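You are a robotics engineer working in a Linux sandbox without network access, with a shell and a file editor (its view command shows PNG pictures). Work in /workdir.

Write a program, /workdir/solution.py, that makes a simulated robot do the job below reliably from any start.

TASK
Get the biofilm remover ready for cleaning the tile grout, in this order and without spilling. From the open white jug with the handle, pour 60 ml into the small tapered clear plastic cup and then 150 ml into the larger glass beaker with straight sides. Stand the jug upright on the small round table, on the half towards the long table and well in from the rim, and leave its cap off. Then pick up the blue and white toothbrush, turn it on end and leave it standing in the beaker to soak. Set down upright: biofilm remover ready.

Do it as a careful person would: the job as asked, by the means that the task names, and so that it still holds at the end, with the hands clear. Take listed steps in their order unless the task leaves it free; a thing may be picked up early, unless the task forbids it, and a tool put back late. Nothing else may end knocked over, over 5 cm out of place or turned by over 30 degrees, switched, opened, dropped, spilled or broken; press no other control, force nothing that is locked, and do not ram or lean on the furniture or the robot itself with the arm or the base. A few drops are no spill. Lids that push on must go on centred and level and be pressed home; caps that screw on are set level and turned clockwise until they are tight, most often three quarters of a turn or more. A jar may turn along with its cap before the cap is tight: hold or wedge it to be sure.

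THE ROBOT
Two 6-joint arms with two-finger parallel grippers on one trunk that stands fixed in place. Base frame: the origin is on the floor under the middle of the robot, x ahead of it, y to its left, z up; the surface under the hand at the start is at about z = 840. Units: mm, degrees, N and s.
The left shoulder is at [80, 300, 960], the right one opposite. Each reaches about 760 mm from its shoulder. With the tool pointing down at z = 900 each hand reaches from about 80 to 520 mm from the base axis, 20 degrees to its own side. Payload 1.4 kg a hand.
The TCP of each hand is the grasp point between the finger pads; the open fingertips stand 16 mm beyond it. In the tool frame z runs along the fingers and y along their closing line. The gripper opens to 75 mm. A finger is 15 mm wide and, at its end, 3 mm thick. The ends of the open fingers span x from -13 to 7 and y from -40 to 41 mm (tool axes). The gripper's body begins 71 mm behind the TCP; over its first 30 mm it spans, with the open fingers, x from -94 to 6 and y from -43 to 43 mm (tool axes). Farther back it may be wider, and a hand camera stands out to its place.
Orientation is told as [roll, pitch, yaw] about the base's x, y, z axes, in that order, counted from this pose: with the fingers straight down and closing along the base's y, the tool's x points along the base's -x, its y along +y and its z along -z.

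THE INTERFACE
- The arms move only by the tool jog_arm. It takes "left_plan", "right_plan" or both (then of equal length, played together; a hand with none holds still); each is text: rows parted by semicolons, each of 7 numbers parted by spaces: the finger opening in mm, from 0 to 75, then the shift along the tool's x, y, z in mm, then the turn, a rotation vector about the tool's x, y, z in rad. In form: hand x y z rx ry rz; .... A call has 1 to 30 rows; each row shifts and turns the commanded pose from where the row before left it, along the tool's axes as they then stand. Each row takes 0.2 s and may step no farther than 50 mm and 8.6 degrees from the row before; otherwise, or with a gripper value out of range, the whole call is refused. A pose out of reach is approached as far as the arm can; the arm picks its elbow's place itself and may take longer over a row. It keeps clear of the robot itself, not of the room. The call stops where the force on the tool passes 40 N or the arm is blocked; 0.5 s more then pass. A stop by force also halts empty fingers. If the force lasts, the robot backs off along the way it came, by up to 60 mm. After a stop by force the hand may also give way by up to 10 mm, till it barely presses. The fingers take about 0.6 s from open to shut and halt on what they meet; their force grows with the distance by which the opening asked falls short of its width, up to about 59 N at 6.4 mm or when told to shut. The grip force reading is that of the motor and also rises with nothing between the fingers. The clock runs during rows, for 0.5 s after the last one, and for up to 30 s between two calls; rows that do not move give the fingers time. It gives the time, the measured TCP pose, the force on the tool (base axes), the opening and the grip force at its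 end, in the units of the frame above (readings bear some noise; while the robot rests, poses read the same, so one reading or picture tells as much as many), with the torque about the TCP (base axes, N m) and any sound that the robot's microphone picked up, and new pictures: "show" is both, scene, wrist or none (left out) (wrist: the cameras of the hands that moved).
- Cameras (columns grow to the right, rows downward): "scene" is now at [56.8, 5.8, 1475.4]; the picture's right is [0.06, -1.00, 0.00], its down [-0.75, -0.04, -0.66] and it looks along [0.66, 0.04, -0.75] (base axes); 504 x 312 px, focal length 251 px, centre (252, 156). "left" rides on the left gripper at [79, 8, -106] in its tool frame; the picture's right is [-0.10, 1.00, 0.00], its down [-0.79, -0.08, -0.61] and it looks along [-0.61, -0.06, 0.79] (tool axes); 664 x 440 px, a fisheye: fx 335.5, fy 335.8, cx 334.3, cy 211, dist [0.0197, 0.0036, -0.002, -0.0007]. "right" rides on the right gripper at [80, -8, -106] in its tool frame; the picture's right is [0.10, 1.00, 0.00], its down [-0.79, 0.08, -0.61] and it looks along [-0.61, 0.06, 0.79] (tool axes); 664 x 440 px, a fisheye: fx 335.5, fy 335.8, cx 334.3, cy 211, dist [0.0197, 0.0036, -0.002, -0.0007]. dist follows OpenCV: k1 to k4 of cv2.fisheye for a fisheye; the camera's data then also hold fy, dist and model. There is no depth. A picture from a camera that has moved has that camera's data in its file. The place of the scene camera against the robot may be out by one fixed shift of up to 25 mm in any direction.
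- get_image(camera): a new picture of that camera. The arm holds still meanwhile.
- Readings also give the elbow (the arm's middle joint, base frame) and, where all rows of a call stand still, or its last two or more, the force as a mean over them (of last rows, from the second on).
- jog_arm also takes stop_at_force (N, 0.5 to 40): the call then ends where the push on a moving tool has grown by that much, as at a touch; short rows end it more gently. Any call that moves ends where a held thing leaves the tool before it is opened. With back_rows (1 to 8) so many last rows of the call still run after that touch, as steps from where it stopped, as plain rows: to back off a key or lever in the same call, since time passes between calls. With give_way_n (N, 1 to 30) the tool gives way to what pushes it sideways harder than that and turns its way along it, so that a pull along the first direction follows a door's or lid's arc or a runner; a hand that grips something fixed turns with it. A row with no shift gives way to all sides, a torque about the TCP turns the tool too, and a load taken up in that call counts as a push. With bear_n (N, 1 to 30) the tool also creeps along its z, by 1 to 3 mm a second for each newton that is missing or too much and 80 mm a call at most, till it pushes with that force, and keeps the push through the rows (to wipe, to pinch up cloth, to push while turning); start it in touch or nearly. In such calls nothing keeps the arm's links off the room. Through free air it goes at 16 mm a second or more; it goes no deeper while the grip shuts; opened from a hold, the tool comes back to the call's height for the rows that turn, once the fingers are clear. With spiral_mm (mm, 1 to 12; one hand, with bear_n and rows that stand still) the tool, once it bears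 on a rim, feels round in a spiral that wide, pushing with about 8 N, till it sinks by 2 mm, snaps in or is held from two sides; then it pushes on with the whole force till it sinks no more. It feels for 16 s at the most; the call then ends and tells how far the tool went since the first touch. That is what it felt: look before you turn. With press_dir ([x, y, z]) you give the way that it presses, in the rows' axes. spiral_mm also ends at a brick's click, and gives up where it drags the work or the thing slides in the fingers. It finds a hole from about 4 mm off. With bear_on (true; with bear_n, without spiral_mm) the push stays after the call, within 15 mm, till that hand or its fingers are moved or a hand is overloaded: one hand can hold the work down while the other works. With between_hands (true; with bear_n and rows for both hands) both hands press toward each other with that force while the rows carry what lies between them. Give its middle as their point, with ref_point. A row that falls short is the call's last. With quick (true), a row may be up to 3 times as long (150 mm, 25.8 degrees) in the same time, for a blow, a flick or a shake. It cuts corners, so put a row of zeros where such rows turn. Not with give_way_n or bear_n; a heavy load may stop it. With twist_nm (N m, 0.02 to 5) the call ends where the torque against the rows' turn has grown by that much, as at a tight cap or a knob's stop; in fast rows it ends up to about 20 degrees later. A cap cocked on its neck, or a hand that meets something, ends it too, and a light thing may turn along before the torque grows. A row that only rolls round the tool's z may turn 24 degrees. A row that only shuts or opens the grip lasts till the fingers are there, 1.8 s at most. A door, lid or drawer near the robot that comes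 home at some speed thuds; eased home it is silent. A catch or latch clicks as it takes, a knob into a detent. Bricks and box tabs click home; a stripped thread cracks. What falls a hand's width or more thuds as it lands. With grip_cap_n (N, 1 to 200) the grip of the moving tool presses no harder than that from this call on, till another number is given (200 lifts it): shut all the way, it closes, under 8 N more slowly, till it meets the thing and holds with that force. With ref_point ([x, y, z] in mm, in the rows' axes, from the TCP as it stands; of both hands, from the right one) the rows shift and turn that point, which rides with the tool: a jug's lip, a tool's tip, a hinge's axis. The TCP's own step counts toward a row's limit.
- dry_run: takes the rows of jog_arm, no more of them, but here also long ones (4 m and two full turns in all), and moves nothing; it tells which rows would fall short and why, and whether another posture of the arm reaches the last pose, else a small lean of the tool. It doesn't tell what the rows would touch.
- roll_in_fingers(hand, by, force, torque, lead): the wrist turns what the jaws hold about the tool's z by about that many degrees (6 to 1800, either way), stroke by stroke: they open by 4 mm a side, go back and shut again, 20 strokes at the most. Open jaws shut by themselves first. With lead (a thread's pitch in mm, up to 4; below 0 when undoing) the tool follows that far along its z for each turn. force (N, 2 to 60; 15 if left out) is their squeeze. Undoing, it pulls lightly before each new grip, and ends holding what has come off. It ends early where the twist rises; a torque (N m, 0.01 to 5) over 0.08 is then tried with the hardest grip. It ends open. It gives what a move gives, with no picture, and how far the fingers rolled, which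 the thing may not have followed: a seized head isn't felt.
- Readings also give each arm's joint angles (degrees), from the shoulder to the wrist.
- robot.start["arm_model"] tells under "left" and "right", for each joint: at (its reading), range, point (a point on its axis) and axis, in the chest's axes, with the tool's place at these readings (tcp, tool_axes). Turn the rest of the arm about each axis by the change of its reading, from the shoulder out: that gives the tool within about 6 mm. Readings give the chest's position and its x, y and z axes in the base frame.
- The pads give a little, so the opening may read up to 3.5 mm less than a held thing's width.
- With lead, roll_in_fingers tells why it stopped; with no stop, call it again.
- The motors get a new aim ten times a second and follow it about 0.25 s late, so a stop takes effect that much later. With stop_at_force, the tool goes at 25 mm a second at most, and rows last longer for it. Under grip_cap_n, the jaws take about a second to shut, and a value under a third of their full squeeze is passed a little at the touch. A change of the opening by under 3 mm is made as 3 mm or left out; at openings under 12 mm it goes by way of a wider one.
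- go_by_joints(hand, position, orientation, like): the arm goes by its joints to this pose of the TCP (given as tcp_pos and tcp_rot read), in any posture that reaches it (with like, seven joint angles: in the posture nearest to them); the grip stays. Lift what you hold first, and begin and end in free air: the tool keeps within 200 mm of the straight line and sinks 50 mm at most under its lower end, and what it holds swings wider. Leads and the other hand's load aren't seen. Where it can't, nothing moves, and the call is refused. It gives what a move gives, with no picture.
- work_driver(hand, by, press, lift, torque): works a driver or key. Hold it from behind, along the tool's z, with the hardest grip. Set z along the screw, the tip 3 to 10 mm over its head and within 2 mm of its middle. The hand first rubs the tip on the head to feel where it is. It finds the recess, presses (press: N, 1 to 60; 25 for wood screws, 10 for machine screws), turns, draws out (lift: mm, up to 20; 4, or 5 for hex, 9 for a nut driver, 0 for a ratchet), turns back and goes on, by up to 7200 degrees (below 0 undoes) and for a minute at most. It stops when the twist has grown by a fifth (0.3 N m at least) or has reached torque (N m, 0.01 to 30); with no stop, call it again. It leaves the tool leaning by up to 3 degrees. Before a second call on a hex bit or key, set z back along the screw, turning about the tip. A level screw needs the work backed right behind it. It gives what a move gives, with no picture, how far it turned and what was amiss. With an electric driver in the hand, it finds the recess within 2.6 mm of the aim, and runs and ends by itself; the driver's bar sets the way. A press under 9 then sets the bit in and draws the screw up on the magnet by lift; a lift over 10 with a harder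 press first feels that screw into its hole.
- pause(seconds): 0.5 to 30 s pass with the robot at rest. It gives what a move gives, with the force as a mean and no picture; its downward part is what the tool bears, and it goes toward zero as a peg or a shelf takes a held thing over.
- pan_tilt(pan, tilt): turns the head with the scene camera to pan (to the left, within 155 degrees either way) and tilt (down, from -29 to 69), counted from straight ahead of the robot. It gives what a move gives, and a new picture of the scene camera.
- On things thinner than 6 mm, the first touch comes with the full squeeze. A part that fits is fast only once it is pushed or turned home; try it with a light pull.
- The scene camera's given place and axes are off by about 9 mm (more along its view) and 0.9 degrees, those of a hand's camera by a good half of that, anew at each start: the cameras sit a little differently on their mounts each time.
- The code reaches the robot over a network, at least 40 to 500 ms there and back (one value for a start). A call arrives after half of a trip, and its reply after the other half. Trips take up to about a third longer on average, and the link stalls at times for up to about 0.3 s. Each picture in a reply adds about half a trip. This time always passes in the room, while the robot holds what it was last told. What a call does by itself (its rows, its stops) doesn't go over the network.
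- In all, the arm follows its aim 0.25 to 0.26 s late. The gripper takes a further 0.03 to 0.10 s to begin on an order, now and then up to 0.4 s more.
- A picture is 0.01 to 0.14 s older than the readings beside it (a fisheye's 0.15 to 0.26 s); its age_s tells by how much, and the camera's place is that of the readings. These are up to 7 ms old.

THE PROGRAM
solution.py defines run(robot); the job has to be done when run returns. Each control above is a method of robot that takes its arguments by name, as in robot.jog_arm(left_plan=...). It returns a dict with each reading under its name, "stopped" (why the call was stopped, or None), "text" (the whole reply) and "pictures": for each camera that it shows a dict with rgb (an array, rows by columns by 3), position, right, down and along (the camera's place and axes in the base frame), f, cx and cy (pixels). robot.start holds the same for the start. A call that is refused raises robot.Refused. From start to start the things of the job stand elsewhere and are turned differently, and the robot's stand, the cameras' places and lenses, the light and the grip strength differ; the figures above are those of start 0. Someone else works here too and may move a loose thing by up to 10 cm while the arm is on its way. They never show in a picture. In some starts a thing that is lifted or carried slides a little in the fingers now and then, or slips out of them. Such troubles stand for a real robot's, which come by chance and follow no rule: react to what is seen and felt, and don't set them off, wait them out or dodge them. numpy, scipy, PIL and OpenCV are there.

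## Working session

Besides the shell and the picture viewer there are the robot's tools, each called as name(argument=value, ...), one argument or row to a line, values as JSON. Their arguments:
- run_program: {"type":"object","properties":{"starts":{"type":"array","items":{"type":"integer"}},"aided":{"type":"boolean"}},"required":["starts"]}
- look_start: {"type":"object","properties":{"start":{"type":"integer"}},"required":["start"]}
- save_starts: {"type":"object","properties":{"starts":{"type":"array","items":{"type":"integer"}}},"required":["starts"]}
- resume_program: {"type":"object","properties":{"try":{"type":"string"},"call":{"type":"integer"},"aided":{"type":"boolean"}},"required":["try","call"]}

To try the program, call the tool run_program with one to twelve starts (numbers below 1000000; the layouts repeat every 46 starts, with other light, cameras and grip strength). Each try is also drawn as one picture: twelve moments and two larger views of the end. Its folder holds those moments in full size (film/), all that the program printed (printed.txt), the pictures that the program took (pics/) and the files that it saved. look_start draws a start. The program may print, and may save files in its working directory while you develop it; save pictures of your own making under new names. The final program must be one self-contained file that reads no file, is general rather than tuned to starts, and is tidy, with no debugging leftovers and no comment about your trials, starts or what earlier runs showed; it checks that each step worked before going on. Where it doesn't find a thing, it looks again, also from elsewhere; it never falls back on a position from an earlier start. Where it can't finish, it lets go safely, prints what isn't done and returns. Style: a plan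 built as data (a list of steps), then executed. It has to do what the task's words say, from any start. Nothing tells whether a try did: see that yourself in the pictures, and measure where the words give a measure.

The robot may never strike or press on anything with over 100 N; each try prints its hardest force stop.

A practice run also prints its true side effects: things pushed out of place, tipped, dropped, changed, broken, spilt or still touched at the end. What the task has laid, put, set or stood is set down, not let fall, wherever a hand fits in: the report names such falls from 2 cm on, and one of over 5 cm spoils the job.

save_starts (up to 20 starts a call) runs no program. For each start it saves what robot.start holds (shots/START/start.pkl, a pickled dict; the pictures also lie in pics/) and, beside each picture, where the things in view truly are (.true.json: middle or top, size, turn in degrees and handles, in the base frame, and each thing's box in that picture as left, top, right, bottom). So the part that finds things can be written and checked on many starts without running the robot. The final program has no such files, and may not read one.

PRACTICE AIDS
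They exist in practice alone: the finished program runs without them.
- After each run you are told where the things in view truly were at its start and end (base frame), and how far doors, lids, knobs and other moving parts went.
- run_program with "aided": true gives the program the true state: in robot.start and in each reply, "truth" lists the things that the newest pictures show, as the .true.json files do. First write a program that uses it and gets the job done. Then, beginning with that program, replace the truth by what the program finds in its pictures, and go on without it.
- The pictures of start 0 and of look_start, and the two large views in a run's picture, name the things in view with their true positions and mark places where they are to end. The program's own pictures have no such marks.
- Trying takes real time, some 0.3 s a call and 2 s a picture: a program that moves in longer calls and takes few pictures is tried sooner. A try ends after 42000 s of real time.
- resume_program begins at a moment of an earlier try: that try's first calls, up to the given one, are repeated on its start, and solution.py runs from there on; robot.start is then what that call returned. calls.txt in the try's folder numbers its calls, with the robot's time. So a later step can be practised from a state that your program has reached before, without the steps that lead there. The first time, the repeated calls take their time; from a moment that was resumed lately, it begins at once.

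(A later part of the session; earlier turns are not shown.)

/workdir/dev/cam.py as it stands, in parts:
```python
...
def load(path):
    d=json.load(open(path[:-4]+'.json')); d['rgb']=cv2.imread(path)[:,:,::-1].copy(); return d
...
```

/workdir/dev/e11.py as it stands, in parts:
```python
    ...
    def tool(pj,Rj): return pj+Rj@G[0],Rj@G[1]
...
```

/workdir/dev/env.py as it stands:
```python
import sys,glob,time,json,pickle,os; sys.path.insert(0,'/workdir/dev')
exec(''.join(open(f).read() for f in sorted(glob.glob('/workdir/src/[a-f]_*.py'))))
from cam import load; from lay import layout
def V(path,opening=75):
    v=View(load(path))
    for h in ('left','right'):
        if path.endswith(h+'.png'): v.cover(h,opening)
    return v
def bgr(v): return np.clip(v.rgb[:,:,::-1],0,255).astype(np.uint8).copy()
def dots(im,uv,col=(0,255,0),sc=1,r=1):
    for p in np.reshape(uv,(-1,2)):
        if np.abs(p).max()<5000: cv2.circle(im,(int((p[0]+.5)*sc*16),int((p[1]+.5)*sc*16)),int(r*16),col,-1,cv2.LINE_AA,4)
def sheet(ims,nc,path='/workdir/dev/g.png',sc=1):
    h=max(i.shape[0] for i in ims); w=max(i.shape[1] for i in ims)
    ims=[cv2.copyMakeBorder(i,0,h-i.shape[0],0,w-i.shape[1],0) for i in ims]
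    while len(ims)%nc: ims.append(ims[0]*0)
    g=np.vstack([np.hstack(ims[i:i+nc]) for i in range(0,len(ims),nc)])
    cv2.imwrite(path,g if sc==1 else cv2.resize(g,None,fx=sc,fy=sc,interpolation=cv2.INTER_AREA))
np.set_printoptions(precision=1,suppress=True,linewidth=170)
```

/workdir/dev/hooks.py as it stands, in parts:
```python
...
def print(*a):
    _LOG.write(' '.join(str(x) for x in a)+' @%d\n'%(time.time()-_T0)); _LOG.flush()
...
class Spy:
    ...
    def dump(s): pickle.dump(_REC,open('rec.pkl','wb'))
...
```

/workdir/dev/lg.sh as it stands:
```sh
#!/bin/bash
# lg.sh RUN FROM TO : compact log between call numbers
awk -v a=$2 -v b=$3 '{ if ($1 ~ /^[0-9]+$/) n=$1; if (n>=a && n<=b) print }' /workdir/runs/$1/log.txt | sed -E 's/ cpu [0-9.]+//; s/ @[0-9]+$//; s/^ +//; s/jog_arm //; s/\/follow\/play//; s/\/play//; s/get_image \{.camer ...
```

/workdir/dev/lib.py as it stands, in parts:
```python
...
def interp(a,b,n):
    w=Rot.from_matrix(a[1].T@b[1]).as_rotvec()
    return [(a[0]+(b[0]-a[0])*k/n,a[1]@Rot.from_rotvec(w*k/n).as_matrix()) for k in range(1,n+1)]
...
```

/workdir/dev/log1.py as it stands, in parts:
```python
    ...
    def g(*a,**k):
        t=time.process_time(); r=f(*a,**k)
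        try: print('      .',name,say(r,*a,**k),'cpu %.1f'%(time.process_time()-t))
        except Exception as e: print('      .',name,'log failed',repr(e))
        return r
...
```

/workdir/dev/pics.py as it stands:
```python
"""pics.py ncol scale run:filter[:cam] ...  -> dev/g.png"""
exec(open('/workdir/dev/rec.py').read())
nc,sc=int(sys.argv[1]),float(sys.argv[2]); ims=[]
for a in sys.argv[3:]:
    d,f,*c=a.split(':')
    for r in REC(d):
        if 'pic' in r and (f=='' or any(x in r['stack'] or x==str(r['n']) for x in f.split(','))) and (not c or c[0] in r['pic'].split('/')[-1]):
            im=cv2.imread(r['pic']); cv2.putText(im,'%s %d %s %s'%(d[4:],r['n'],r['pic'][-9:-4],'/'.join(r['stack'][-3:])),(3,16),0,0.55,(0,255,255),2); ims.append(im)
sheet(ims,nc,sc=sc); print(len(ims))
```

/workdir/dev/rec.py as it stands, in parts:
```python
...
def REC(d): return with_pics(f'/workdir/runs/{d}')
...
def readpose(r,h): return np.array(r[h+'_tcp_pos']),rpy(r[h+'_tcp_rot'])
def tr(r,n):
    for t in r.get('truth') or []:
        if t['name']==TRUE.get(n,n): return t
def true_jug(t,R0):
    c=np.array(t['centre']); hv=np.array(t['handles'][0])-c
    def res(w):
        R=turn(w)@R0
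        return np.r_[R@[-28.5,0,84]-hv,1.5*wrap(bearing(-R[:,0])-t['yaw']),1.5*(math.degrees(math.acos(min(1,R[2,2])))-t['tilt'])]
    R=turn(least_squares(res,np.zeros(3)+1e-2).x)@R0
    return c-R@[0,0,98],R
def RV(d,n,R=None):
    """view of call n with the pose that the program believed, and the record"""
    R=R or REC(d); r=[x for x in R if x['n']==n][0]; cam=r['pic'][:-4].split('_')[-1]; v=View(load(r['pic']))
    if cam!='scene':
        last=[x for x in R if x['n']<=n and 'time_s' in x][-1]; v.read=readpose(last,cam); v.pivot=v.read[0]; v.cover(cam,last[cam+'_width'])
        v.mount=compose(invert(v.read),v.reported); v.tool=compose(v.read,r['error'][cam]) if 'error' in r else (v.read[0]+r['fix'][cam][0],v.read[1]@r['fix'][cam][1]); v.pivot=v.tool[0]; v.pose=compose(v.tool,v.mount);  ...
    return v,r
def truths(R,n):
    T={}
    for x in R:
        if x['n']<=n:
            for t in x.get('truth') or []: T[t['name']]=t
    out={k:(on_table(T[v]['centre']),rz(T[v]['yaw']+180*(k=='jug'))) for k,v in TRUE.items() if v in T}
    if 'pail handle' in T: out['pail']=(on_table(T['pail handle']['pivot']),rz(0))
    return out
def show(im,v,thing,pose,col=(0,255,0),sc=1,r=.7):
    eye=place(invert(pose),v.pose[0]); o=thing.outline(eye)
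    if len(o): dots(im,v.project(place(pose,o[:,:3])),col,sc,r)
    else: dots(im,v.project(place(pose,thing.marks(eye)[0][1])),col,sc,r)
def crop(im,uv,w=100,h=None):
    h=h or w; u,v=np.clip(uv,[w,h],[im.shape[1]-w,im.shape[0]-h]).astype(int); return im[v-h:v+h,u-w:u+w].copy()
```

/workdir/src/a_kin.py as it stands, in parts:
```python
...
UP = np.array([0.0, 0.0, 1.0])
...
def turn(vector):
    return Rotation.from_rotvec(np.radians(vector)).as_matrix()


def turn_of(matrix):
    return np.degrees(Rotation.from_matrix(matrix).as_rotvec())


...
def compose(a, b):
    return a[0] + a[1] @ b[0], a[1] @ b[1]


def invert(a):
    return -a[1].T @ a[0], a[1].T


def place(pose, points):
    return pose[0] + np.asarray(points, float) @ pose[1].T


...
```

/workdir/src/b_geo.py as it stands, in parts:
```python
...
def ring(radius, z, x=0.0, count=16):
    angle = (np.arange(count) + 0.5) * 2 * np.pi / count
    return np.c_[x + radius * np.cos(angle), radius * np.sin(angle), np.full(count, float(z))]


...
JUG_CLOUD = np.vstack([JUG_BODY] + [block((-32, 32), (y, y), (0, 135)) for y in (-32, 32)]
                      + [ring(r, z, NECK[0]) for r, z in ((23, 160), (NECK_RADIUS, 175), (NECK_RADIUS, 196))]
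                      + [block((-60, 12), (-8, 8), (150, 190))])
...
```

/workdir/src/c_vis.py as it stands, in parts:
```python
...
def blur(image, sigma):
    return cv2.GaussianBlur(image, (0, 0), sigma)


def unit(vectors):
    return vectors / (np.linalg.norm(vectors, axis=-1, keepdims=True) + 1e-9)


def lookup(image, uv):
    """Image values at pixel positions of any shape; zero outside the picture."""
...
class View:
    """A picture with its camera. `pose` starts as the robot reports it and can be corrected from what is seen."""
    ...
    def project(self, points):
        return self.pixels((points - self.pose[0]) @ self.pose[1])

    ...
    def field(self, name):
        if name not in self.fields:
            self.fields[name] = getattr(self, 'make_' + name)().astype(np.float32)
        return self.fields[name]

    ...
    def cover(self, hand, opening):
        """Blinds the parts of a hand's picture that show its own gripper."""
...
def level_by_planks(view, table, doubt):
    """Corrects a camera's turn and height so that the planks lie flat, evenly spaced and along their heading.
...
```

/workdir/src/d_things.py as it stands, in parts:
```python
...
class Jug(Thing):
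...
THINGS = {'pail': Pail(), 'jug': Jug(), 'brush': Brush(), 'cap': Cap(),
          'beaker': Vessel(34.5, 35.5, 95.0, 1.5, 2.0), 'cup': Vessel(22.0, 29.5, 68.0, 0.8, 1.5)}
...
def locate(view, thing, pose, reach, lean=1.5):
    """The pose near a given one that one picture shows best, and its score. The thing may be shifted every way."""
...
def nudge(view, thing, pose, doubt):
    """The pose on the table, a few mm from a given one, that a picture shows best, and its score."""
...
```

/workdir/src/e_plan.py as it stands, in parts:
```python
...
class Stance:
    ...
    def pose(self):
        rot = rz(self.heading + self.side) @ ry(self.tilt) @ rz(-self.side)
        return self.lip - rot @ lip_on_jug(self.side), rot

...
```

View /workdir/dev/g.png

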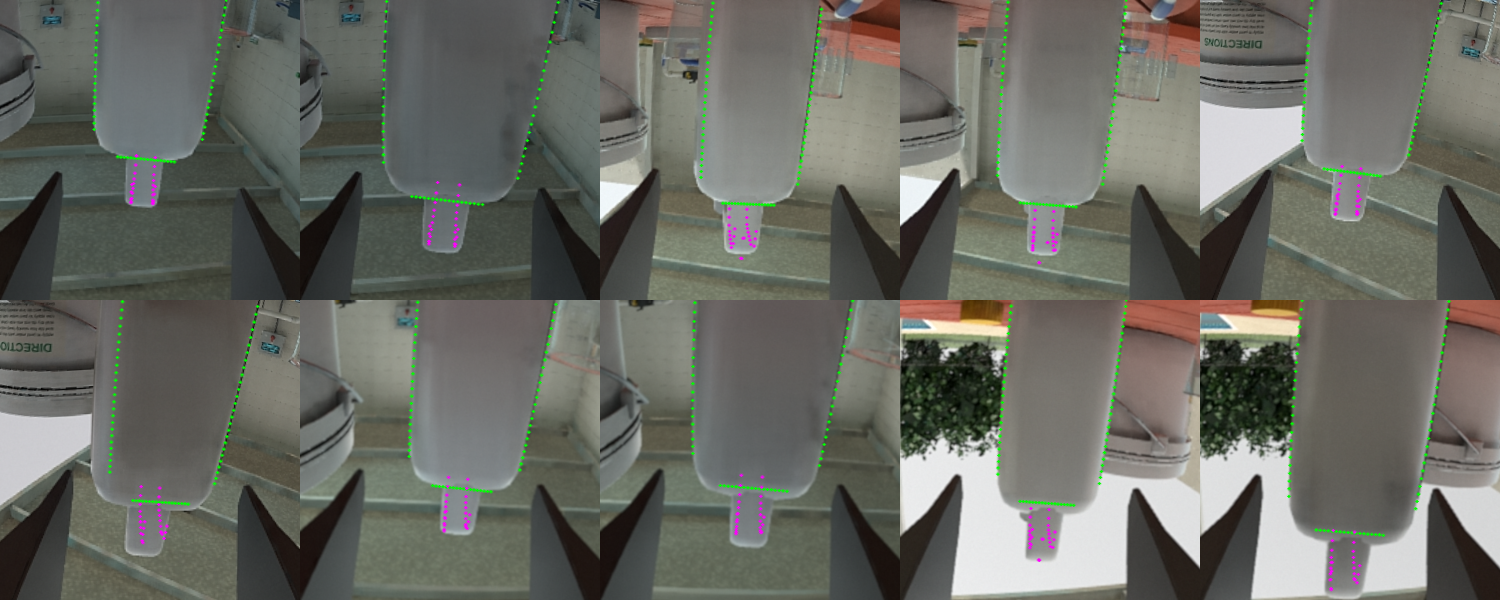

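```bash
cd /workdir; cat > dev/t_rect.py <<'E'
exec(open('/workdir/dev/rec.py').read())
C=[]
for d in ['025_start%d'%s for s in (2,8,12,19,26,31)]:
    R=REC(d)
    for r in R:
        if 'pic' in r and 'look' in r['stack'] and r.get('places') and r['grip'] is None:
            v,r=RV(d,r['n'],R); T=truths(R,r['n'])['jug']; e=place(invert(T),v.pose[0])
            if abs(e[0])<0.35*abs(e[1]) and abs(e[1])<330 and (lookup(v.open,v.project(place(T,JUG_CLOUD)))>.5).mean()>.9: C.append((np.linalg.norm(e),d,r['n'],e,v,T,r))
ims=[]; seen=set()
for _,d,n,e,v,T,r in sorted(C,key=lambda c:c[0]):
    if d in seen: continue
    seen.add(d); f=level_by_planks(v,r['table'],3.0); p,val=nudge(v,THINGS['jug'],T,8); e=place(invert(p),v.pose[0]); print(d,n,e,f,val)
    X,Z=np.meshgrid(np.arange(-80,80,.3),np.arange(210,90,-.3)); im=lookup(v.rgb,v.project(place(p,np.dstack([X,0*X,Z]))))[...,::-1]
    im=np.clip((im-im.min())*255/(np.percentile(im,98)-im.min()),0,255).astype(np.uint8).copy()
    for x in range(-80,81,10):
        for z in range(90,211,10): cv2.circle(im,(int((x+80)/.3),int((210-z)/.3)),2 if x%50 or z%50 else 4,(0,255,255),-1)
    ims.append(im)
sheet(ims,3)
E
python3 dev/t_rect.py
```

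```text
025_start12 94 [-11.3 319.4 215.9] 0.75 0.810349080751797
```

View /workdir/dev/g.png

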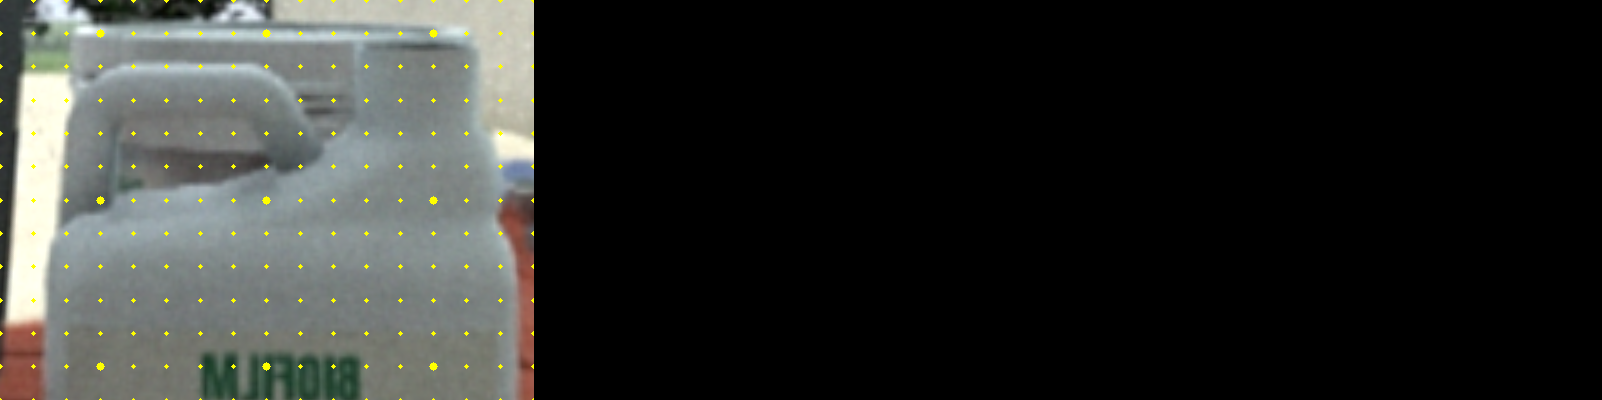

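```bash
cd /workdir; dev/lg.sh 025_start12 12 72 | grep -v "nudge \(pail\|brush\|cap\)\|planks\|search jug\|settle"
```

```text
12 IMG right see/look_at/look/picture
. match [-22.6 -0.3 0. ] 2.43
. nudge jug 0.69 moved [-3.4 2.1] err [-24.5 1.9] 5
. nudge beaker 0.48 moved [-0.4 -2. ] err [-22.8 3. ] 
. nudge jug 0.69 moved [-1.4 0.8] err [-2. 2.2] 5
. find jug True err [-2. 2.2] 5
13 t=33.2 right travel [434.2, -207.6, 970.6] w 75.1 
14 t=34.3 right shift [441.2, -201.1, 960.9] w 75.1 
17 IMG right grasp_jug/g/close_look/picture
. locate jug 0.50 moved [23. 16.7 19.9] turn [-0. -2.1 -0.8]
. close_look False offset [0. 0. 0.2]
18 t=39.0 right travel [418.1, -209.4, 1023.0] w 75.1 
19 IMG right see/look_at/look/picture
. match [-2.4 -0.9 0. ] 2.54
. nudge jug 0.72 moved [1.9 -3.9] err [-0.1 -1.7] 0
. nudge beaker 0.34 moved [0.7 0.4] err [0.7 4.5] 
. nudge cup 0.11 moved [-4.7 2.4] err [-1.5 4.2] 
. nudge jug 0.72 moved [0.9 -1.5] err [2.4 -0.8] 0
. find jug True err [2.4 -0.8] 0
20 t=42.0 right travel [432.8, -201.6, 970.6] w 75.1 
21 t=43.1 right shift [440.3, -197.3, 959.4] w 75.1 
24 IMG right grasp_jug/g/close_look/picture
. locate jug 0.44 moved [22.9 15.3 23.5] turn [1. -1. 5.2]
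. close_look False offset [0. 0. 0.7]
25 t=48.1 right travel [416.5, -202.8, 1021.7] w 75.1 
26 IMG right see/look_at/look/picture
. match [1.9 0.5 0. ] 2.53
. nudge jug 0.55 moved [-2. 3.3] err [0.3 2.5] 5
. nudge beaker 0.45 moved [-2.2 -1.4] err [0.5 3.9] 
. nudge jug 0.66 moved [-0.8 1.2] err [-1.5 1.9] 5
. find jug True err [-1.5 1.9] 5
27 t=51.1 right travel [434.8, -209.2, 970.5] w 75.1 
28 t=52.1 right shift [442.3, -201.2, 960.6] w 75.1 
31 IMG right grasp_jug/g/close_look/picture
. locate jug 0.48 moved [24.7 20.3 18.3] turn [0.3 -2.1 -0.7]
. close_look False offset [0. 0. 0.4]
32 t=56.8 right travel [419.2, -209.9, 1022.1] w 75.1 
33 IMG right see/look_at/look/picture
. match [-0.8 -1.6 0. ] 2.57
. nudge jug 0.71 moved [1.4 -3.9] err [-0.1 -2. ] 1
. nudge beaker 0.34 moved [0.9 1.2] err [0.4 5.1] 
. nudge cup 0.09 moved [-1.6 7.7] err [2.1 9.9] 
. nudge jug 0.64 moved [1.5 -4.6] err [1.7 -3.5] -2
. find jug True err [1.7 -3.5] -2
34 t=59.8 right travel [429.4, -200.7, 971.0] w 75.1 
35 t=60.8 right shift [436.6, -194.9, 960.0] w 75.1 
37 IMG right grasp_jug/g/close_look/picture
. locate jug 0.53 moved [0.6 -4.1 -0.2] turn [0.7 -0. -1.5]
. close_look True offset [0.3 4.1 0.8]
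38 t=63.4 right shift [462.8, -184.2, 950.2] w 75.1 
39 IMG right grasp_jug/g/close_look/picture
. locate jug 0.48 moved [6.2 -1.9 -3.1] turn [-0.2 -0.3 -6.6]
. close_look True offset [-2. -0.9 4.2]
41 t=66.2 right shift [529.8, -140.4, 948.0] w 75.1 
42 t=67.6 right grasp_jug/grip [528.9, -138.5, 947.4] w 61.3 
43 IMG right take_jug/grasp_jug/see_load/picture
. in_hand 0.52 moved [0.7 -4.3 -7.1] turn [0.2 0.7 -0. ]
44 t=68.9 go_by_joints right _move2/move/jump [526.9, -135.7, 993.1] w 60.8 
45 IMG right take_jug/carry/see_load/picture
. in_hand 0.56 moved [0.7 1.5 19.1] turn [0.3 1. -0. ]
## pour ('cup', 60.0)
46 t=74.5 left travel [570.3, 43.7, 1016.0] w 75.1 
47 IMG left prepare/watch/look/picture
. match [11.3 3. 0. ] 1.11
. nudge cup 0.44 moved [-1. -0.6] err [3.5 3.2] 
. search cup 0.43 err [3.4 3.1] 
. nudge cup 0.44 moved [-0.3 -0.3] err [3.6 3.1] 
. find cup True err [3.6 3.1] 
. prepare ## PLAN cup side 90 heading 4 lip z 89 onset 76.3 grip [-18.7 2.7 98.3]
48 t=76.0 go_by_joints right _move2/move/jump [528.8, -134.5, 976.7] w 60.8 
49 IMG right pour/carry/see_load/picture
. in_hand 0.56 moved [-0.1 -0.3 4.5] turn [0.1 0.6 -0. ]
50 t=77.3 go_by_joints right _move2/move/jump [590.6, -161.6, 969.5] w 60.8 
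51 IMG right pour/carry/see_load/picture
. in_hand 0.58 moved [0.3 1.4 1.3] turn [-0. 0.2 0. ]
52 t=78.6 go_by_joints right _move2/move/jump [652.6, -176.6, 965.2] w 60.8 
53 IMG right pour/carry/see_load/picture
. in_hand 0.60 moved [-0.1 -0.1 2.1] turn [-0.3 -0.5 -0. ]
54 t=79.9 go_by_joints right _move2/move/jump [652.7, -172.1, 962.0] w 60.8 
55 IMG right pour/carry/see_load/picture
. in_hand 0.58 moved [0. 0.1 0. ] turn [0.1 0.3 -0. ]
56 t=81.2 go_by_joints right _move2/move/jump [651.4, -171.4, 957.6] w 60.8 
57 IMG right pour/carry/see_load/picture
. in_hand 0.58 moved [0.1 0.2 -0.4] turn [-0.1 0.2 -0. ]
58 t=82.4 go_by_joints right _move2/move/jump [652.3, -168.2, 950.4] w 60.8 
59 IMG right pour/g/sight_lip/picture
60 IMG left pour/g/sight_lip/picture
. in_hand 0.60 moved [-0.5 0.1 0.5] turn [0.1 -0.2 -0. ]
. nudge cup 0.10 moved [1.1 7.7] err [4.7 10.8] 
## TROUBLE the cup has left its place
61 t=83.8 go_by_joints right _move2/move/jump [653.4, -169.8, 953.8] w 60.8 
62 IMG right straighten/carry/see_load/picture
. in_hand 0.59 moved [-0.2 -0.7 0.4] turn [0.1 -0. -0. ]
63 t=85.0 go_by_joints right _move2/move/jump [653.8, -173.8, 959.1] w 60.8 
64 IMG right straighten/carry/see_load/picture
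. in_hand 0.58 moved [0.6 0.4 -2.1] turn [-0. 0.1 -0. ]
65 t=86.3 go_by_joints right _move2/move/jump [654.1, -178.8, 970.5] w 60.8 
66 IMG right straighten/carry/see_load/picture
. in_hand 0.56 moved [-0. 0. -0.7] turn [-0.1 -0.3 0. ]
67 t=87.6 go_by_joints right _move2/move/jump [656.9, -184.2, 973.6] w 60.8 
68 IMG right straighten/carry/see_load/picture
. in_hand 0.59 moved [0.2 -0.6 -0.9] turn [-0.1 -0.1 -0. ]
69 t=91.6 left travel [280.5, 374.3, 1021.6] w 75.1 
70 t=93.1 go_by_joints right _move2/move/jump [654.4, -189.6, 1035.3] w 60.8 
71 IMG right stand_jug/carry/see_load/picture
. in_hand 0.58 moved [-0.1 0.2 2.9] turn [0. 0.1 -0. ]
72 t=94.4 go_by_joints right _move2/move/jump [636.0, -167.5, 1033.6] w 60.8 
```

```bash
cd /workdir; dev/lg.sh 025_start8 0 70 | grep -v "nudge \(pail\|brush\|cap\)\|planks\|search jug\|settle"
```

```text
## survey ()
1 t=1.2 left survey [343.6, 298.5, 1015.0] w 75.1 
2 t=2.5 left travel [301.2, 382.3, 1029.9] w 75.1 
3 t=3.7 right survey [346.0, -302.0, 1008.9] w 75.1 
4 t=5.9 right travel [251.8, -520.9, 1027.4] w 75.1 
5 t=7.2 pan_tilt right _att2/attempt/survey [251.6, -521.0, 1027.4] w 75.1 
. find_table [686.8 -261.9 840. ] 46 0.88
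. search pail 0.76 err [14.5 -0.3] 
. find pail True err [14.5 -0.3] 
. find jug True err [8. -0.7] -2
. search brush 1.24 err [1.6 -2. ] 1
. find brush True err [1.6 -2. ] 1
. search cap 0.55 err [-0.5 2.5] 
. find cap True err [-0.5 2.5] 
6 t=15.4 left travel [529.6, 45.3, 984.2] w 75.1 
7 IMG left survey/look_at/look/picture
. match [-1.3 -6.2 0. ] 1.74
. nudge jug 0.80 moved [-2.8 4. ] err [5.3 3.2] -3
8 t=18.1 left travel [444.3, -48.9, 1025.7] w 75.1 
9 IMG left survey/look_at/look/picture
. match [5.8 -2.3 0. ] 1.80
. nudge jug 0.72 moved [-2. 1.] err [4.4 2.7] -3
10 t=22.8 left travel [298.2, 389.1, 1031.8] w 75.1 
. match [0.6 1.5 0. ] 2.20
. search beaker 0.35 err [-0.7 4.1] 
. find beaker True err [-0.7 4.1] 
. search cup 0.25 err [0.5 6.4] 
. find cup True err [0.5 6.4] 
## take_jug ()
11 t=28.7 right travel [512.6, -139.6, 1025.6] w 75.1 
12 IMG right see/look_at/look/picture
. match [9.3 -11.2 0. ] 1.89
. nudge jug 0.63 moved [-1.2 -0.3] err [4. 2.] 1
. nudge beaker 0.57 moved [0.4 0.2] err [-0.3 4.3] 
. nudge cup 0.25 moved [-0.4 -0.8] err [0.1 5.6] 
. nudge jug 0.63 moved [-0.4 -0.1] err [-5.2 13.2] 1
. find jug True err [-5.2 13.2] 1
13 t=35.9 right travel [574.2, -195.6, 1061.1] w 52.1 
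16 IMG right twist_jug/g/close_look/picture
. locate jug 0.47 moved [0.2 -7.9 8.9] turn [0.5 1.9 4.1]
. close_look True offset [-9.1 11.1 -17.4]
17 t=39.4 right shift [615.5, -228.8, 1061.2] w 52.1 
20 t=42.5 right twist_jug/grip [620.5, -229.3, 1046.2] w 34.3 
21 t=44.9 right shift [668.9, -249.0, 1070.6] w 34.3 
22 t=45.9 right twist_jug [666.4, -252.4, 1054.1] w 34.3 
23 t=47.3 right twist_jug/grip [668.9, -252.5, 1064.2] w 58.3 
24 t=48.5 right twist_jug [633.4, -269.7, 1089.7] w 58.3 
25 t=51.8 right travel [543.6, -161.3, 1042.3] w 75.1 
26 IMG right see/look_at/look/picture
. match [7.2 -11. 0. ] 1.77
. nudge jug 0.67 moved [-28.5 3.1] err [6.7 11.3] -3
. nudge beaker 0.50 moved [-2.8 -0.7] err [-12.5 14.7] 
. nudge cup 0.50 moved [-1.2 -2.9] err [-10.3 14.2] 
. nudge jug 0.66 moved [-17.1 1.7] err [2.9 11.6] -7
. find jug True err [2.9 11.6] -7
27 t=55.4 right travel [602.3, -214.4, 1061.7] w 52.1 
30 IMG right twist_jug/g/close_look/picture
. locate jug 0.38 moved [1.8 -9.5 6.6] turn [-0.4 -0.6 -3.3]
. close_look True offset [2.5 8.5 -16.2]
31 t=58.8 right shift [638.1, -252.0, 1044.5] w 52.1 
32 t=60.3 right twist_jug/grip [639.6, -252.4, 1045.6] w 34.3 
33 t=63.5 right shift [680.5, -217.4, 1073.4] w 34.3 
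34 t=64.6 right twist_jug [678.4, -218.9, 1053.6] w 34.3 
35 t=66.2 right twist_jug/grip [680.2, -219.4, 1062.5] w 58.3 
36 t=67.4 right twist_jug [646.9, -249.3, 1079.3] w 58.3 
37 t=70.4 right travel [524.2, -244.8, 1032.2] w 75.1 
38 IMG right see/look_at/look/picture
. match [0.8 0.4 0. ] 1.63
. nudge jug 0.50 moved [-11.1 20.7] err [20.2 17.9] -3
. nudge beaker 0.50 moved [0.9 0.5] err [-8.6 15.4] 
. nudge jug 0.61 moved [-22.5 0.4] err [-1.1 1.2] -4
. find jug True err [-1.1 1.2] -4
39 t=76.3 right travel [508.4, -244.9, 998.7] w 75.1 
40 t=77.3 right shift [519.1, -241.3, 978.8] w 75.1 
42 IMG right grasp_jug/g/close_look/picture
. locate jug 0.45 moved [-20.2 -4.1 22.9] turn [-1.3 -0.5 -0.7]
. close_look False offset [0. 0. -11.5]
43 t=81.8 right travel [493.6, -238.4, 1034.6] w 75.1 
44 IMG right see/look_at/look/picture
. match [1.2 -1.6 0. ] 2.34
. nudge jug 0.52 moved [-1. -5.9] err [-2.1 -4.7] -10
. nudge beaker 0.57 moved [1. 0.3] err [-11.3 6.7] 
. nudge cup 0.31 moved [-0.9 -2.3] err [-12.1 4.1] 
. nudge jug 0.56 moved [7.1 -1.3] err [4.2 -2.1] -13
. find jug True err [4.2 -2.1] -13
## TROUBLE the jug cannot be reached by its neck
45 t=83.9 left travel [305.4, 385.2, 1031.7] w 75.1 
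46 t=87.3 right travel [251.8, -522.6, 1039.3] w 75.1 
47 t=88.5 pan_tilt right _att2/attempt/survey [251.5, -522.7, 1039.3] w 75.1 
. find_table [688.1 -261.1 840. ] 46 0.89
. search pail 0.70 err [17.5 -2.2] 
. find pail True err [17.5 -2.2] 
. find jug True err [9.1 -0.5] 1
. search brush 1.24 err [6. 1.3] 1
. find brush True err [6. 1.3] 1
. search cap 0.55 err [-0.6 3.1] 
. find cap True err [-0.6 3.1] 
48 t=96.2 left travel [539.1, 49.2, 986.7] w 75.1 
49 IMG left survey/look_at/look/picture
. match [12.5 -0.1 0. ] 1.71
. nudge jug 0.73 moved [-2.6 3.6] err [6.6 3.1] 1
50 t=98.7 left travel [439.2, -52.2, 1026.1] w 75.1 
51 IMG left survey/look_at/look/picture
. match [0.2 -3.8 0. ] 1.82
. nudge jug 0.82 moved [-1.9 0.7] err [5.7 2.3] 1
52 t=103.4 left travel [296.6, 390.0, 1030.1] w 75.1 
. match [0.9 1.4 0. ] 2.28
. search beaker 0.36 err [3.6 4.6] 
. find beaker True err [3.6 4.6] 
. search cup 0.25 err [4.6 6.4] 
. find cup True err [4.6 6.4] 
53 t=109.0 right travel [501.3, -250.2, 1032.7] w 75.1 
54 IMG right see/look_at/look/picture
. match [15.1 -1.9 0. ] 1.91
. nudge jug 0.57 moved [1.8 -5.7] err [8.2 -3.6] -6
. nudge beaker 0.57 moved [-0.9 -0.1] err [2.7 4.4] 
. nudge cup 0.24 moved [0.2 -3.6] err [4.8 2.8] 
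. nudge jug 0.57 moved [1. -2.2] err [-6.6 -1.6] -6
. find jug True err [-6.6 -1.6] -6
55 t=117.3 right travel [498.7, -244.1, 994.4] w 75.1 
56 t=118.4 right shift [516.0, -240.2, 981.9] w 75.1 
57 IMG right grasp_jug/g/close_look/picture
. locate jug 0.48 moved [-13.9 -0.6 21.8] turn [-0.5 -0.8 0.4]
. close_look False offset [0. 0. -10.7]
58 t=121.9 right travel [488.2, -237.6, 1034.4] w 75.1 
59 IMG right see/look_at/look/picture
. match [0.2 -2.5 0. ] 2.40
. nudge jug 0.57 moved [6.4 -4. ] err [-0.1 -5.7] -13
. nudge beaker 0.59 moved [-1. -1.2] err [-13. 5.1] 
. nudge cup 0.25 moved [-4.3 -2.4] err [-14.6 3.7] 
. nudge jug 0.59 moved [13.3 0.3] err [10.4 -1.2] -15
. find jug True err [10.4 -1.2] -15
## TROUBLE the jug cannot be reached by its neck
60 t=123.8 left travel [307.6, 384.3, 1030.6] w 75.1 
61 t=127.0 right travel [252.0, -521.6, 1040.2] w 75.1 
62 t=128.1 pan_tilt right _att2/attempt/survey [251.9, -521.6, 1040.2] w 75.1 
. find_table [688. -260.9 840. ] 46 0.89
. search pail 0.71 err [16. -1.] 
. find pail True err [16. -1.] 
. find jug True err [8.8 -0. ] 1
. search brush 1.24 err [2.3 -1.6] 0
. find brush True err [2.3 -1.6] 0
. search cap 0.55 err [-0.7 3.5] 
. find cap True err [-0.7 3.5] 
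63 t=135.9 left travel [541.2, 52.2, 986.0] w 75.1 
64 IMG left survey/look_at/look/picture
. match [11.9 2. 0. ] 1.61
. nudge jug 0.67 moved [-3.2 3.6] err [5.6 3.6] 2
65 t=138.2 left travel [441.7, -52.7, 1024.4] w 75.1 
66 IMG left survey/look_at/look/picture
. match [1.2 -7. 0. ] 1.79
. nudge jug 0.80 moved [-1.9 0.9] err [5. 3.] 1
67 t=142.8 left travel [300.2, 390.0, 1032.8] w 75.1 
. match [0.1 1.4 0. ] 2.31
. search beaker 0.33 err [2.6 5.1] 
. find beaker True err [2.6 5.1] 
. search cup 0.24 err [4. 8.4] 
. find cup True err [4. 8.4] 
68 t=147.8 right travel [500.3, -250.1, 1032.2] w 75.1 
69 IMG right see/look_at/look/picture
. match [15.2 -1.1 0. ] 1.99
. nudge jug 0.61 moved [2.8 -4.7] err [8.5 -2.1] -5
. nudge beaker 0.56 moved [-1.1 -0.2] err [1.5 4.8] 
. nudge cup 0.29 moved [-0.1 -3.2] err [3.9 5.1] 
. nudge jug 0.59 moved [1.6 -1.7] err [-6.2 -0.8] -5
. find jug True err [-6.2 -0.8] -5
70 t=155.5 right travel [499.7, -242.9, 995.4] w 75.1 
```

```bash
cd /workdir; python3 dev/pics.py 4 0.6 025_start12:43,45,59,60 025_start2:73,75 025_start19:23,25 025_start8:38,44,54,42
```

```text
9
```

View /workdir/dev/g.png

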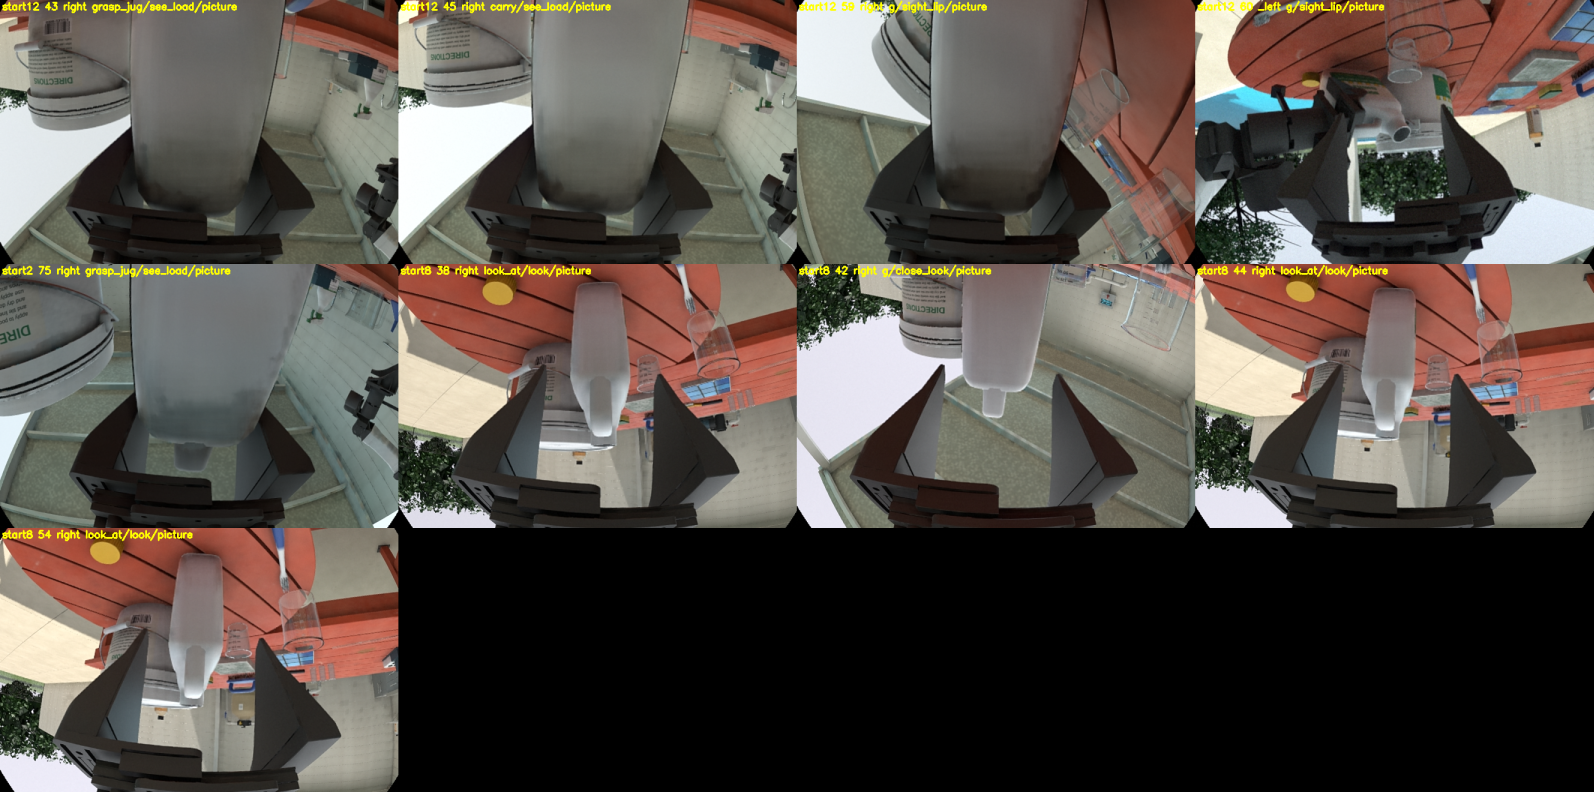

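```bash
cd /workdir; cat > dev/jugm.py <<'E'
def silhouette(parts, eye, step=9.0):
    """Samples (point, direction) along the outer edge that convex parts, together, show to an eye."""
    ahead = parts[0].mean(0) - eye
    aside = unit(np.cross(UP, ahead))
    axes = np.array([aside, np.cross(unit(ahead), aside), unit(ahead)]).T

    def flat(points):
        local = (points - eye) @ axes
        return (local[:, :2] / np.maximum(local[:, 2:], 5.0) * np.linalg.norm(ahead)).astype(np.float32)

    hulls = [part[cv2.convexHull(flat(part), returnPoints=False)[:, 0]] for part in parts]
    hulls, samples = [np.vstack([hull, hull[:1]]) for hull in hulls], []
    for hull in hulls:
        run = np.r_[0, np.cumsum(np.linalg.norm(np.diff(flat(hull), axis=0), axis=1))]
        before, after = (np.array([np.interp(np.arange(1, run[-1] - 1, step) + off, run, axis) for axis in hull.T]).T
                         for off in (-0.5, 0.5))
        points, free = (before + after) / 2, np.ones(len(before), bool)
        for corners in (flat(other) for other in hulls if other is not hull):
            sides, offs = unit(np.diff(corners, axis=0)), flat(points)[:, None] - corners[:-1]
            free &= np.any(sides[:, 0] * offs[..., 1] - sides[:, 1] * offs[..., 0] < -0.3, axis=1)
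        samples.append(np.c_[points, unit(after - before)][free])
    return np.vstack(samples)
def rounded2(back, front, half, corner, z):
    a=np.radians(np.concatenate([np.linspace(0,90,7)+90*k for k in range(4)])); k=np.repeat(np.arange(4),7)
    return np.c_[np.where((k==0)|(k==3),front-corner,back+corner)+corner*np.cos(a),np.where(k<2,1,-1)*(half-corner)+corner*np.sin(a),0*a+z]
NAMES='w rc foot zs rs rise nx nr nz br hw hr hx hz hc'.split()
P0=np.array([32,14,4,130,13,0,42,17.5,168,21,10.5,7.5,-55,183,9.])
def jug_parts(p):
    w,rc,foot,zs,rs,rise,nx,nr,nz,br,hw,hr,hx,hz,hc=p
    rings=[(foot*(1-np.sin(a)),foot*(1-np.cos(a))) for a in np.radians([0,45,90])]+[(rs*(1-np.cos(a)),zs+(rs+rise)*np.sin(a)) for a in np.radians([0,20,40,60,80])]
    body=np.vstack([rounded2(-63.5+i,63.5-i,w-i,max(rc-i/2,1),z) for i,z in rings]+[ring(br,nz,nx,24)])
    neck=np.vstack([ring(nr,z,nx,32) for z in (nz-3,196)])
    joint=np.vstack([ring(hr,y)[:,[0,2,1]] for y in(-hw+2,hw-2)]+[ring(hr-2.5,y)[:,[0,2,1]] for y in(-hw,hw)])
    path=[(hx,0,140),(hx+1,0,hz-hc),(hx+1+hc,0,hz),(-5,0,hz),(10,0,165)]
    return [body,neck]+[np.vstack([joint+a,joint+b]) for a,b in zip(path,path[1:])]
class Jug2(Thing):
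    round=False; posts=Jug.posts
    def __init__(s,p=P0): s.parts=jug_parts(p); s.p=p
    def outline(s,eye): return silhouette(s.parts,eye,7.0)
E
cat > dev/t_jug.py <<'E'
exec(open('/workdir/dev/rec.py').read()); exec(open('/workdir/dev/jugm.py').read())
D=[]
for d in ['025_start%d'%s for s in (2,8,12,19,26,31)]:
    R=REC(d); k={}
    for r in R:
        if 'pic' in r and r.get('places') and 'scene' not in r['pic'] and tr(r,'jug'):
            st=r['stack']; kind='far'+r['pic'][-6] if 'look' in st and r['grip'] is None else 'close'+('T' if 'twist_jug' in st else 'G') if 'close_look' in st else 'lip' if 'sight_lip' in st and 'left' in r['pic'] else 'hand' if 'see_load' in st and 'grasp_jug' in st else None
            if kind is None or tr(r,'jug')['tilt']>3 and kind!='lip': continue
            v,r=RV(d,r['n'],R); T=truths(R,r['n'])['jug']; flat=0
            if kind=='hand': v.open[:]=1; v.cover('right',160)
            if kind=='lip':
                last=[x for x in R if x['n']<=r['n'] and 'time_s' in x][-1]; rp=readpose(last,'right'); T=true_jug(tr(r,'jug'),rp[1]@r['grip'][1].T)
            if kind[:3]=='far': flat=level_by_planks(v,r['table'],3.0)
            if kind[:5] in('close','hand'): v.pose=compose((v.read[0]-[0,0,9],v.tool[1]),v.mount)
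            v.rgb=v.rgb.astype(np.uint8); v.fields={}
            D.append(dict(d=d,n=r['n'],kind=kind,v=v,T=T,flat=flat,bel=r['places'].get('jug')))
pickle.dump([{**x,'v':vars(x['v'])} for x in D],open('/tmp/jugdata.pkl','wb'))
import collections; print(collections.Counter(x['kind'] for x in D))
E
python3 dev/t_jug.py; ls -la /tmp/jugdata.pkl
```

```text
Counter({'farh': 103, 'closeG': 74, 'farf': 41, 'lip': 25, 'closeT': 15, 'hand': 10})
-rw-r--r-- 1 agent agent 548456108 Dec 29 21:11 /tmp/jugdata.pkl
```

```bash
cd /workdir; cat > dev/t_jug2.py <<'E'
exec(open('/workdir/dev/rec.py').read()); exec(open('/workdir/dev/jugm.py').read())
import collections
D=pickle.load(open('/tmp/jugdata.pkl','rb')); cnt=collections.Counter(); S=[]
for x in D:
    cnt[x['d'],x['kind']]+=1
    if cnt[x['d'],x['kind']]>(5 if x['kind'][0] in 'fc' else 3) or (x['kind'][0]=='f' and not x['flat']): continue
    v=View.__new__(View); v.__dict__.update(x['v']); v.rgb=v.rgb.astype(np.float32); x['v']=v; S.append(x)
del D
J=Jug2()
class Frozen(Thing):
    round=False; posts=Jug.posts
    def __init__(s,v,pose):
        o=J.outline(place(invert(pose),v.pose[0])); s.o=o[lookup(v.open,v.project(place(pose,o[:,:3])))>.9]
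    def outline(s,eye): return s.o
for x in S:
    v=x['v']; f=Frozen(v,x['T'])
    if len(f.o)<20: x['val']=0; continue
    x['pose'],x['val']=locate(v,f,x['T'],18,1.0 if x['kind']!='lip' else 2)
    sm=blur(v.field('light'),.7); x['g']=np.dstack([cv2.Scharr(sm,-1,*o)/32 for o in((1,0),(0,1))]).astype(np.float16); v.fields={}; v.rgb=v.rgb.astype(np.uint8)
S=[x for x in S if x['val']>.3]; print(len(S),{k:np.round(np.percentile([x['val'] for x in S if x['kind']==k],[10,50,90])*100) for k in set(x['kind'] for x in S)})
def model(x,parts,pose):
    v=x['v']; o=silhouette(parts,place(invert(pose),v.pose[0]),3.0); uv=v.project(place(pose,o[:,:3])); t=unit(v.project(place(pose,o[:,:3]+o[:,3:]))-uv); return uv,t[:,::-1]*[1,-1]
def moved(pose,d): c=place(pose,[0,0,100]); R=turn(d[3:]); return c+d[:3]+R@(pose[0]-c),R@pose[1]
def res(x,parts,pose,q):
    uv,n=model(x,parts,pose); i=cKDTree(uv).query(q)[1]; return ((q-uv[i])*n[i]).sum(1)
p=P0.copy(); prior=np.array([1.5,4,2,4,4,3,3,2,4,3,3,2,3,3,3.])
for it in range(7):
    parts=jug_parts(p); H=np.diag(1/prior**2); b=(P0-p)/prior**2; keep=[]; allr=[]
    pp=[jug_parts(p+.3*e) for e in np.eye(len(p))]
    for x in S:
        v=x['v']; uv,n=model(x,parts,x['pose']); ks=np.arange(-4,4.1,.25)*(1 if it<3 else .6); P=uv[:,None]+n[:,None]*ks[:,None]; g=x['g'].astype(np.float32)
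        G=np.concatenate([lookup(g[...,:3],P)[...,None],lookup(g[...,3:],P)[...,None]],-1); a=np.linalg.norm((G*n[:,None,None]).sum(-1),axis=-1)
        i=a.argmax(1); ok=(i>0)&(i<len(ks)-1)&(a.max(1)>.03)&(lookup(v.open,P).min(1)>.9); q=P[np.arange(len(P)),i][ok]
        if len(q)<20: continue
        r=res(x,parts,x['pose'],q); w=1/(1+(r/.8)**2)/4; allr+=list(r); x['r']=r; x['q']=q
        A=np.array([(res(x,pa,x['pose'],q)-r)/.3 for pa in pp]).T.clip(-4,4); B=np.array([(res(x,parts,moved(x['pose'],.2*e),q)-r)/.2 for e in np.eye(6)]).T.clip(-12,12)
        sig=np.array([15,15,15,1,1,2.5]) if not x['flat'] else np.array([10,10,2.5,.4,.4,1]); cur=np.r_[place(x['pose'],[0,0,100])-place(x['T'],[0,0,100]),turn_of(x['pose'][1]@x['T'][1].T)]
        Hb=B.T@(w[:,None]*B)+np.diag(1/sig**2); gb=-B.T@(w*r)-cur/sig**2; C=A.T@(w[:,None]*B); Hi=np.linalg.inv(Hb)
        H=H+A.T@(w[:,None]*A)-C@Hi@C.T; b=b-A.T@(w*r)-C@Hi@gb; keep.append((x,Hi,gb,C))
    dp=np.linalg.solve(H,b); p=p+dp
    for x,Hi,gb,C in keep: x['pose']=moved(x['pose'],Hi@(gb-C.T@dp))
    print(it,'med|r| %.2f'%np.median(np.abs(allr)),dict(zip(NAMES,map(float,p.round(1)))),flush=True)
pickle.dump(p,open('/tmp/jugp.pkl','wb')); ims=[]; J=Jug2(p); cnt=collections.Counter()
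for x in S[::-1]:
    cnt[x['kind']]+=1
    if cnt[x['kind']] not in(1,5,9): continue
    v=x['v']; im=cv2.resize(bgr(v),None,fx=2,fy=2); show(im,v,J,x['pose'],sc=2,r=1); c=v.project(place(x['pose'],[0,0,110]))*2; ims.append(crop(im,c,200,260))
sheet(ims,6,sc=.66)
E
time python3 dev/t_jug2.py
```

```text
110 {'farh': array([63., 70., 76.]), 'hand': array([68., 74., 81.]), 'lip': array([45., 55., 57.]), 'closeT': array([48., 50., 56.]), 'farf': array([52., 62., 77.]), 'closeG': array([57., 67., 81.])}
0 med|r| 0.50 {'w': 31.8, 'rc': 14.5, 'foot': 4.7, 'zs': 130.5, 'rs': 13.8, 'rise': -0.1, 'nx': 40.8, 'nr': 17.7, 'nz': 167.8, 'br': 21.1, 'hw': 10.6, 'hr': 7.3, 'hx': -54.8, 'hz': 183.1, 'hc': 8.9}
1 med|r| 0.50 {'w': 31.8, 'rc': 14.9, 'foot': 5.3, 'zs': 131.0, 'rs': 14.1, 'rise': -0.1, 'nx': 40.2, 'nr': 17.8, 'nz': 167.6, 'br': 21.2, 'hw': 10.6, 'hr': 7.2, 'hx': -54.6, 'hz': 183.2, 'hc': 8.7}
2 med|r| 0.50 {'w': 31.7, 'rc': 15.0, 'foot': 5.5, 'zs': 131.4, 'rs': 14.1, 'rise': 0.1, 'nx': 39.9, 'nr': 17.8, 'nz': 167.3, 'br': 21.4, 'hw': 10.7, 'hr': 7.1, 'hx': -54.5, 'hz': 183.3, 'hc': 8.7}
3 med|r| 0.45 {'w': 31.7, 'rc': 15.1, 'foot': 5.8, 'zs': 131.7, 'rs': 13.4, 'rise': 0.6, 'nx': 39.7, 'nr': 17.9, 'nz': 167.2, 'br': 21.4, 'hw': 10.7, 'hr': 7.1, 'hx': -54.4, 'hz': 183.3, 'hc': 8.7}
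4 med|r| 0.45 {'w': 31.7, 'rc': 15.1, 'foot': 6.1, 'zs': 132.0, 'rs': 13.5, 'rise': 0.7, 'nx': 39.6, 'nr': 17.9, 'nz': 167.0, 'br': 21.5, 'hw': 10.6, 'hr': 7.1, 'hx': -54.4, 'hz': 183.3, 'hc': 8.7}
5 med|r| 0.45 {'w': 31.6, 'rc': 15.2, 'foot': 6.3, 'zs': 132.3, 'rs': 13.3, 'rise': 0.8, 'nx': 39.5, 'nr': 17.9, 'nz': 166.8, 'br': 21.5, 'hw': 10.6, 'hr': 7.1, 'hx': -54.3, 'hz': 183.3, 'hc': 8.6}
6 med|r| 0.45 {'w': 31.6, 'rc': 15.2, 'foot': 6.3, 'zs': 132.5, 'rs': 13.3, 'rise': 0.8, 'nx': 39.4, 'nr': 17.9, 'nz': 166.7, 'br': 21.6, 'hw': 10.6, 'hr': 7.1, 'hx': -54.3, 'hz': 183.4, 'hc': 8.6}
real	1m23.648s
user	1m21.891s
sys	0m1.939s
```

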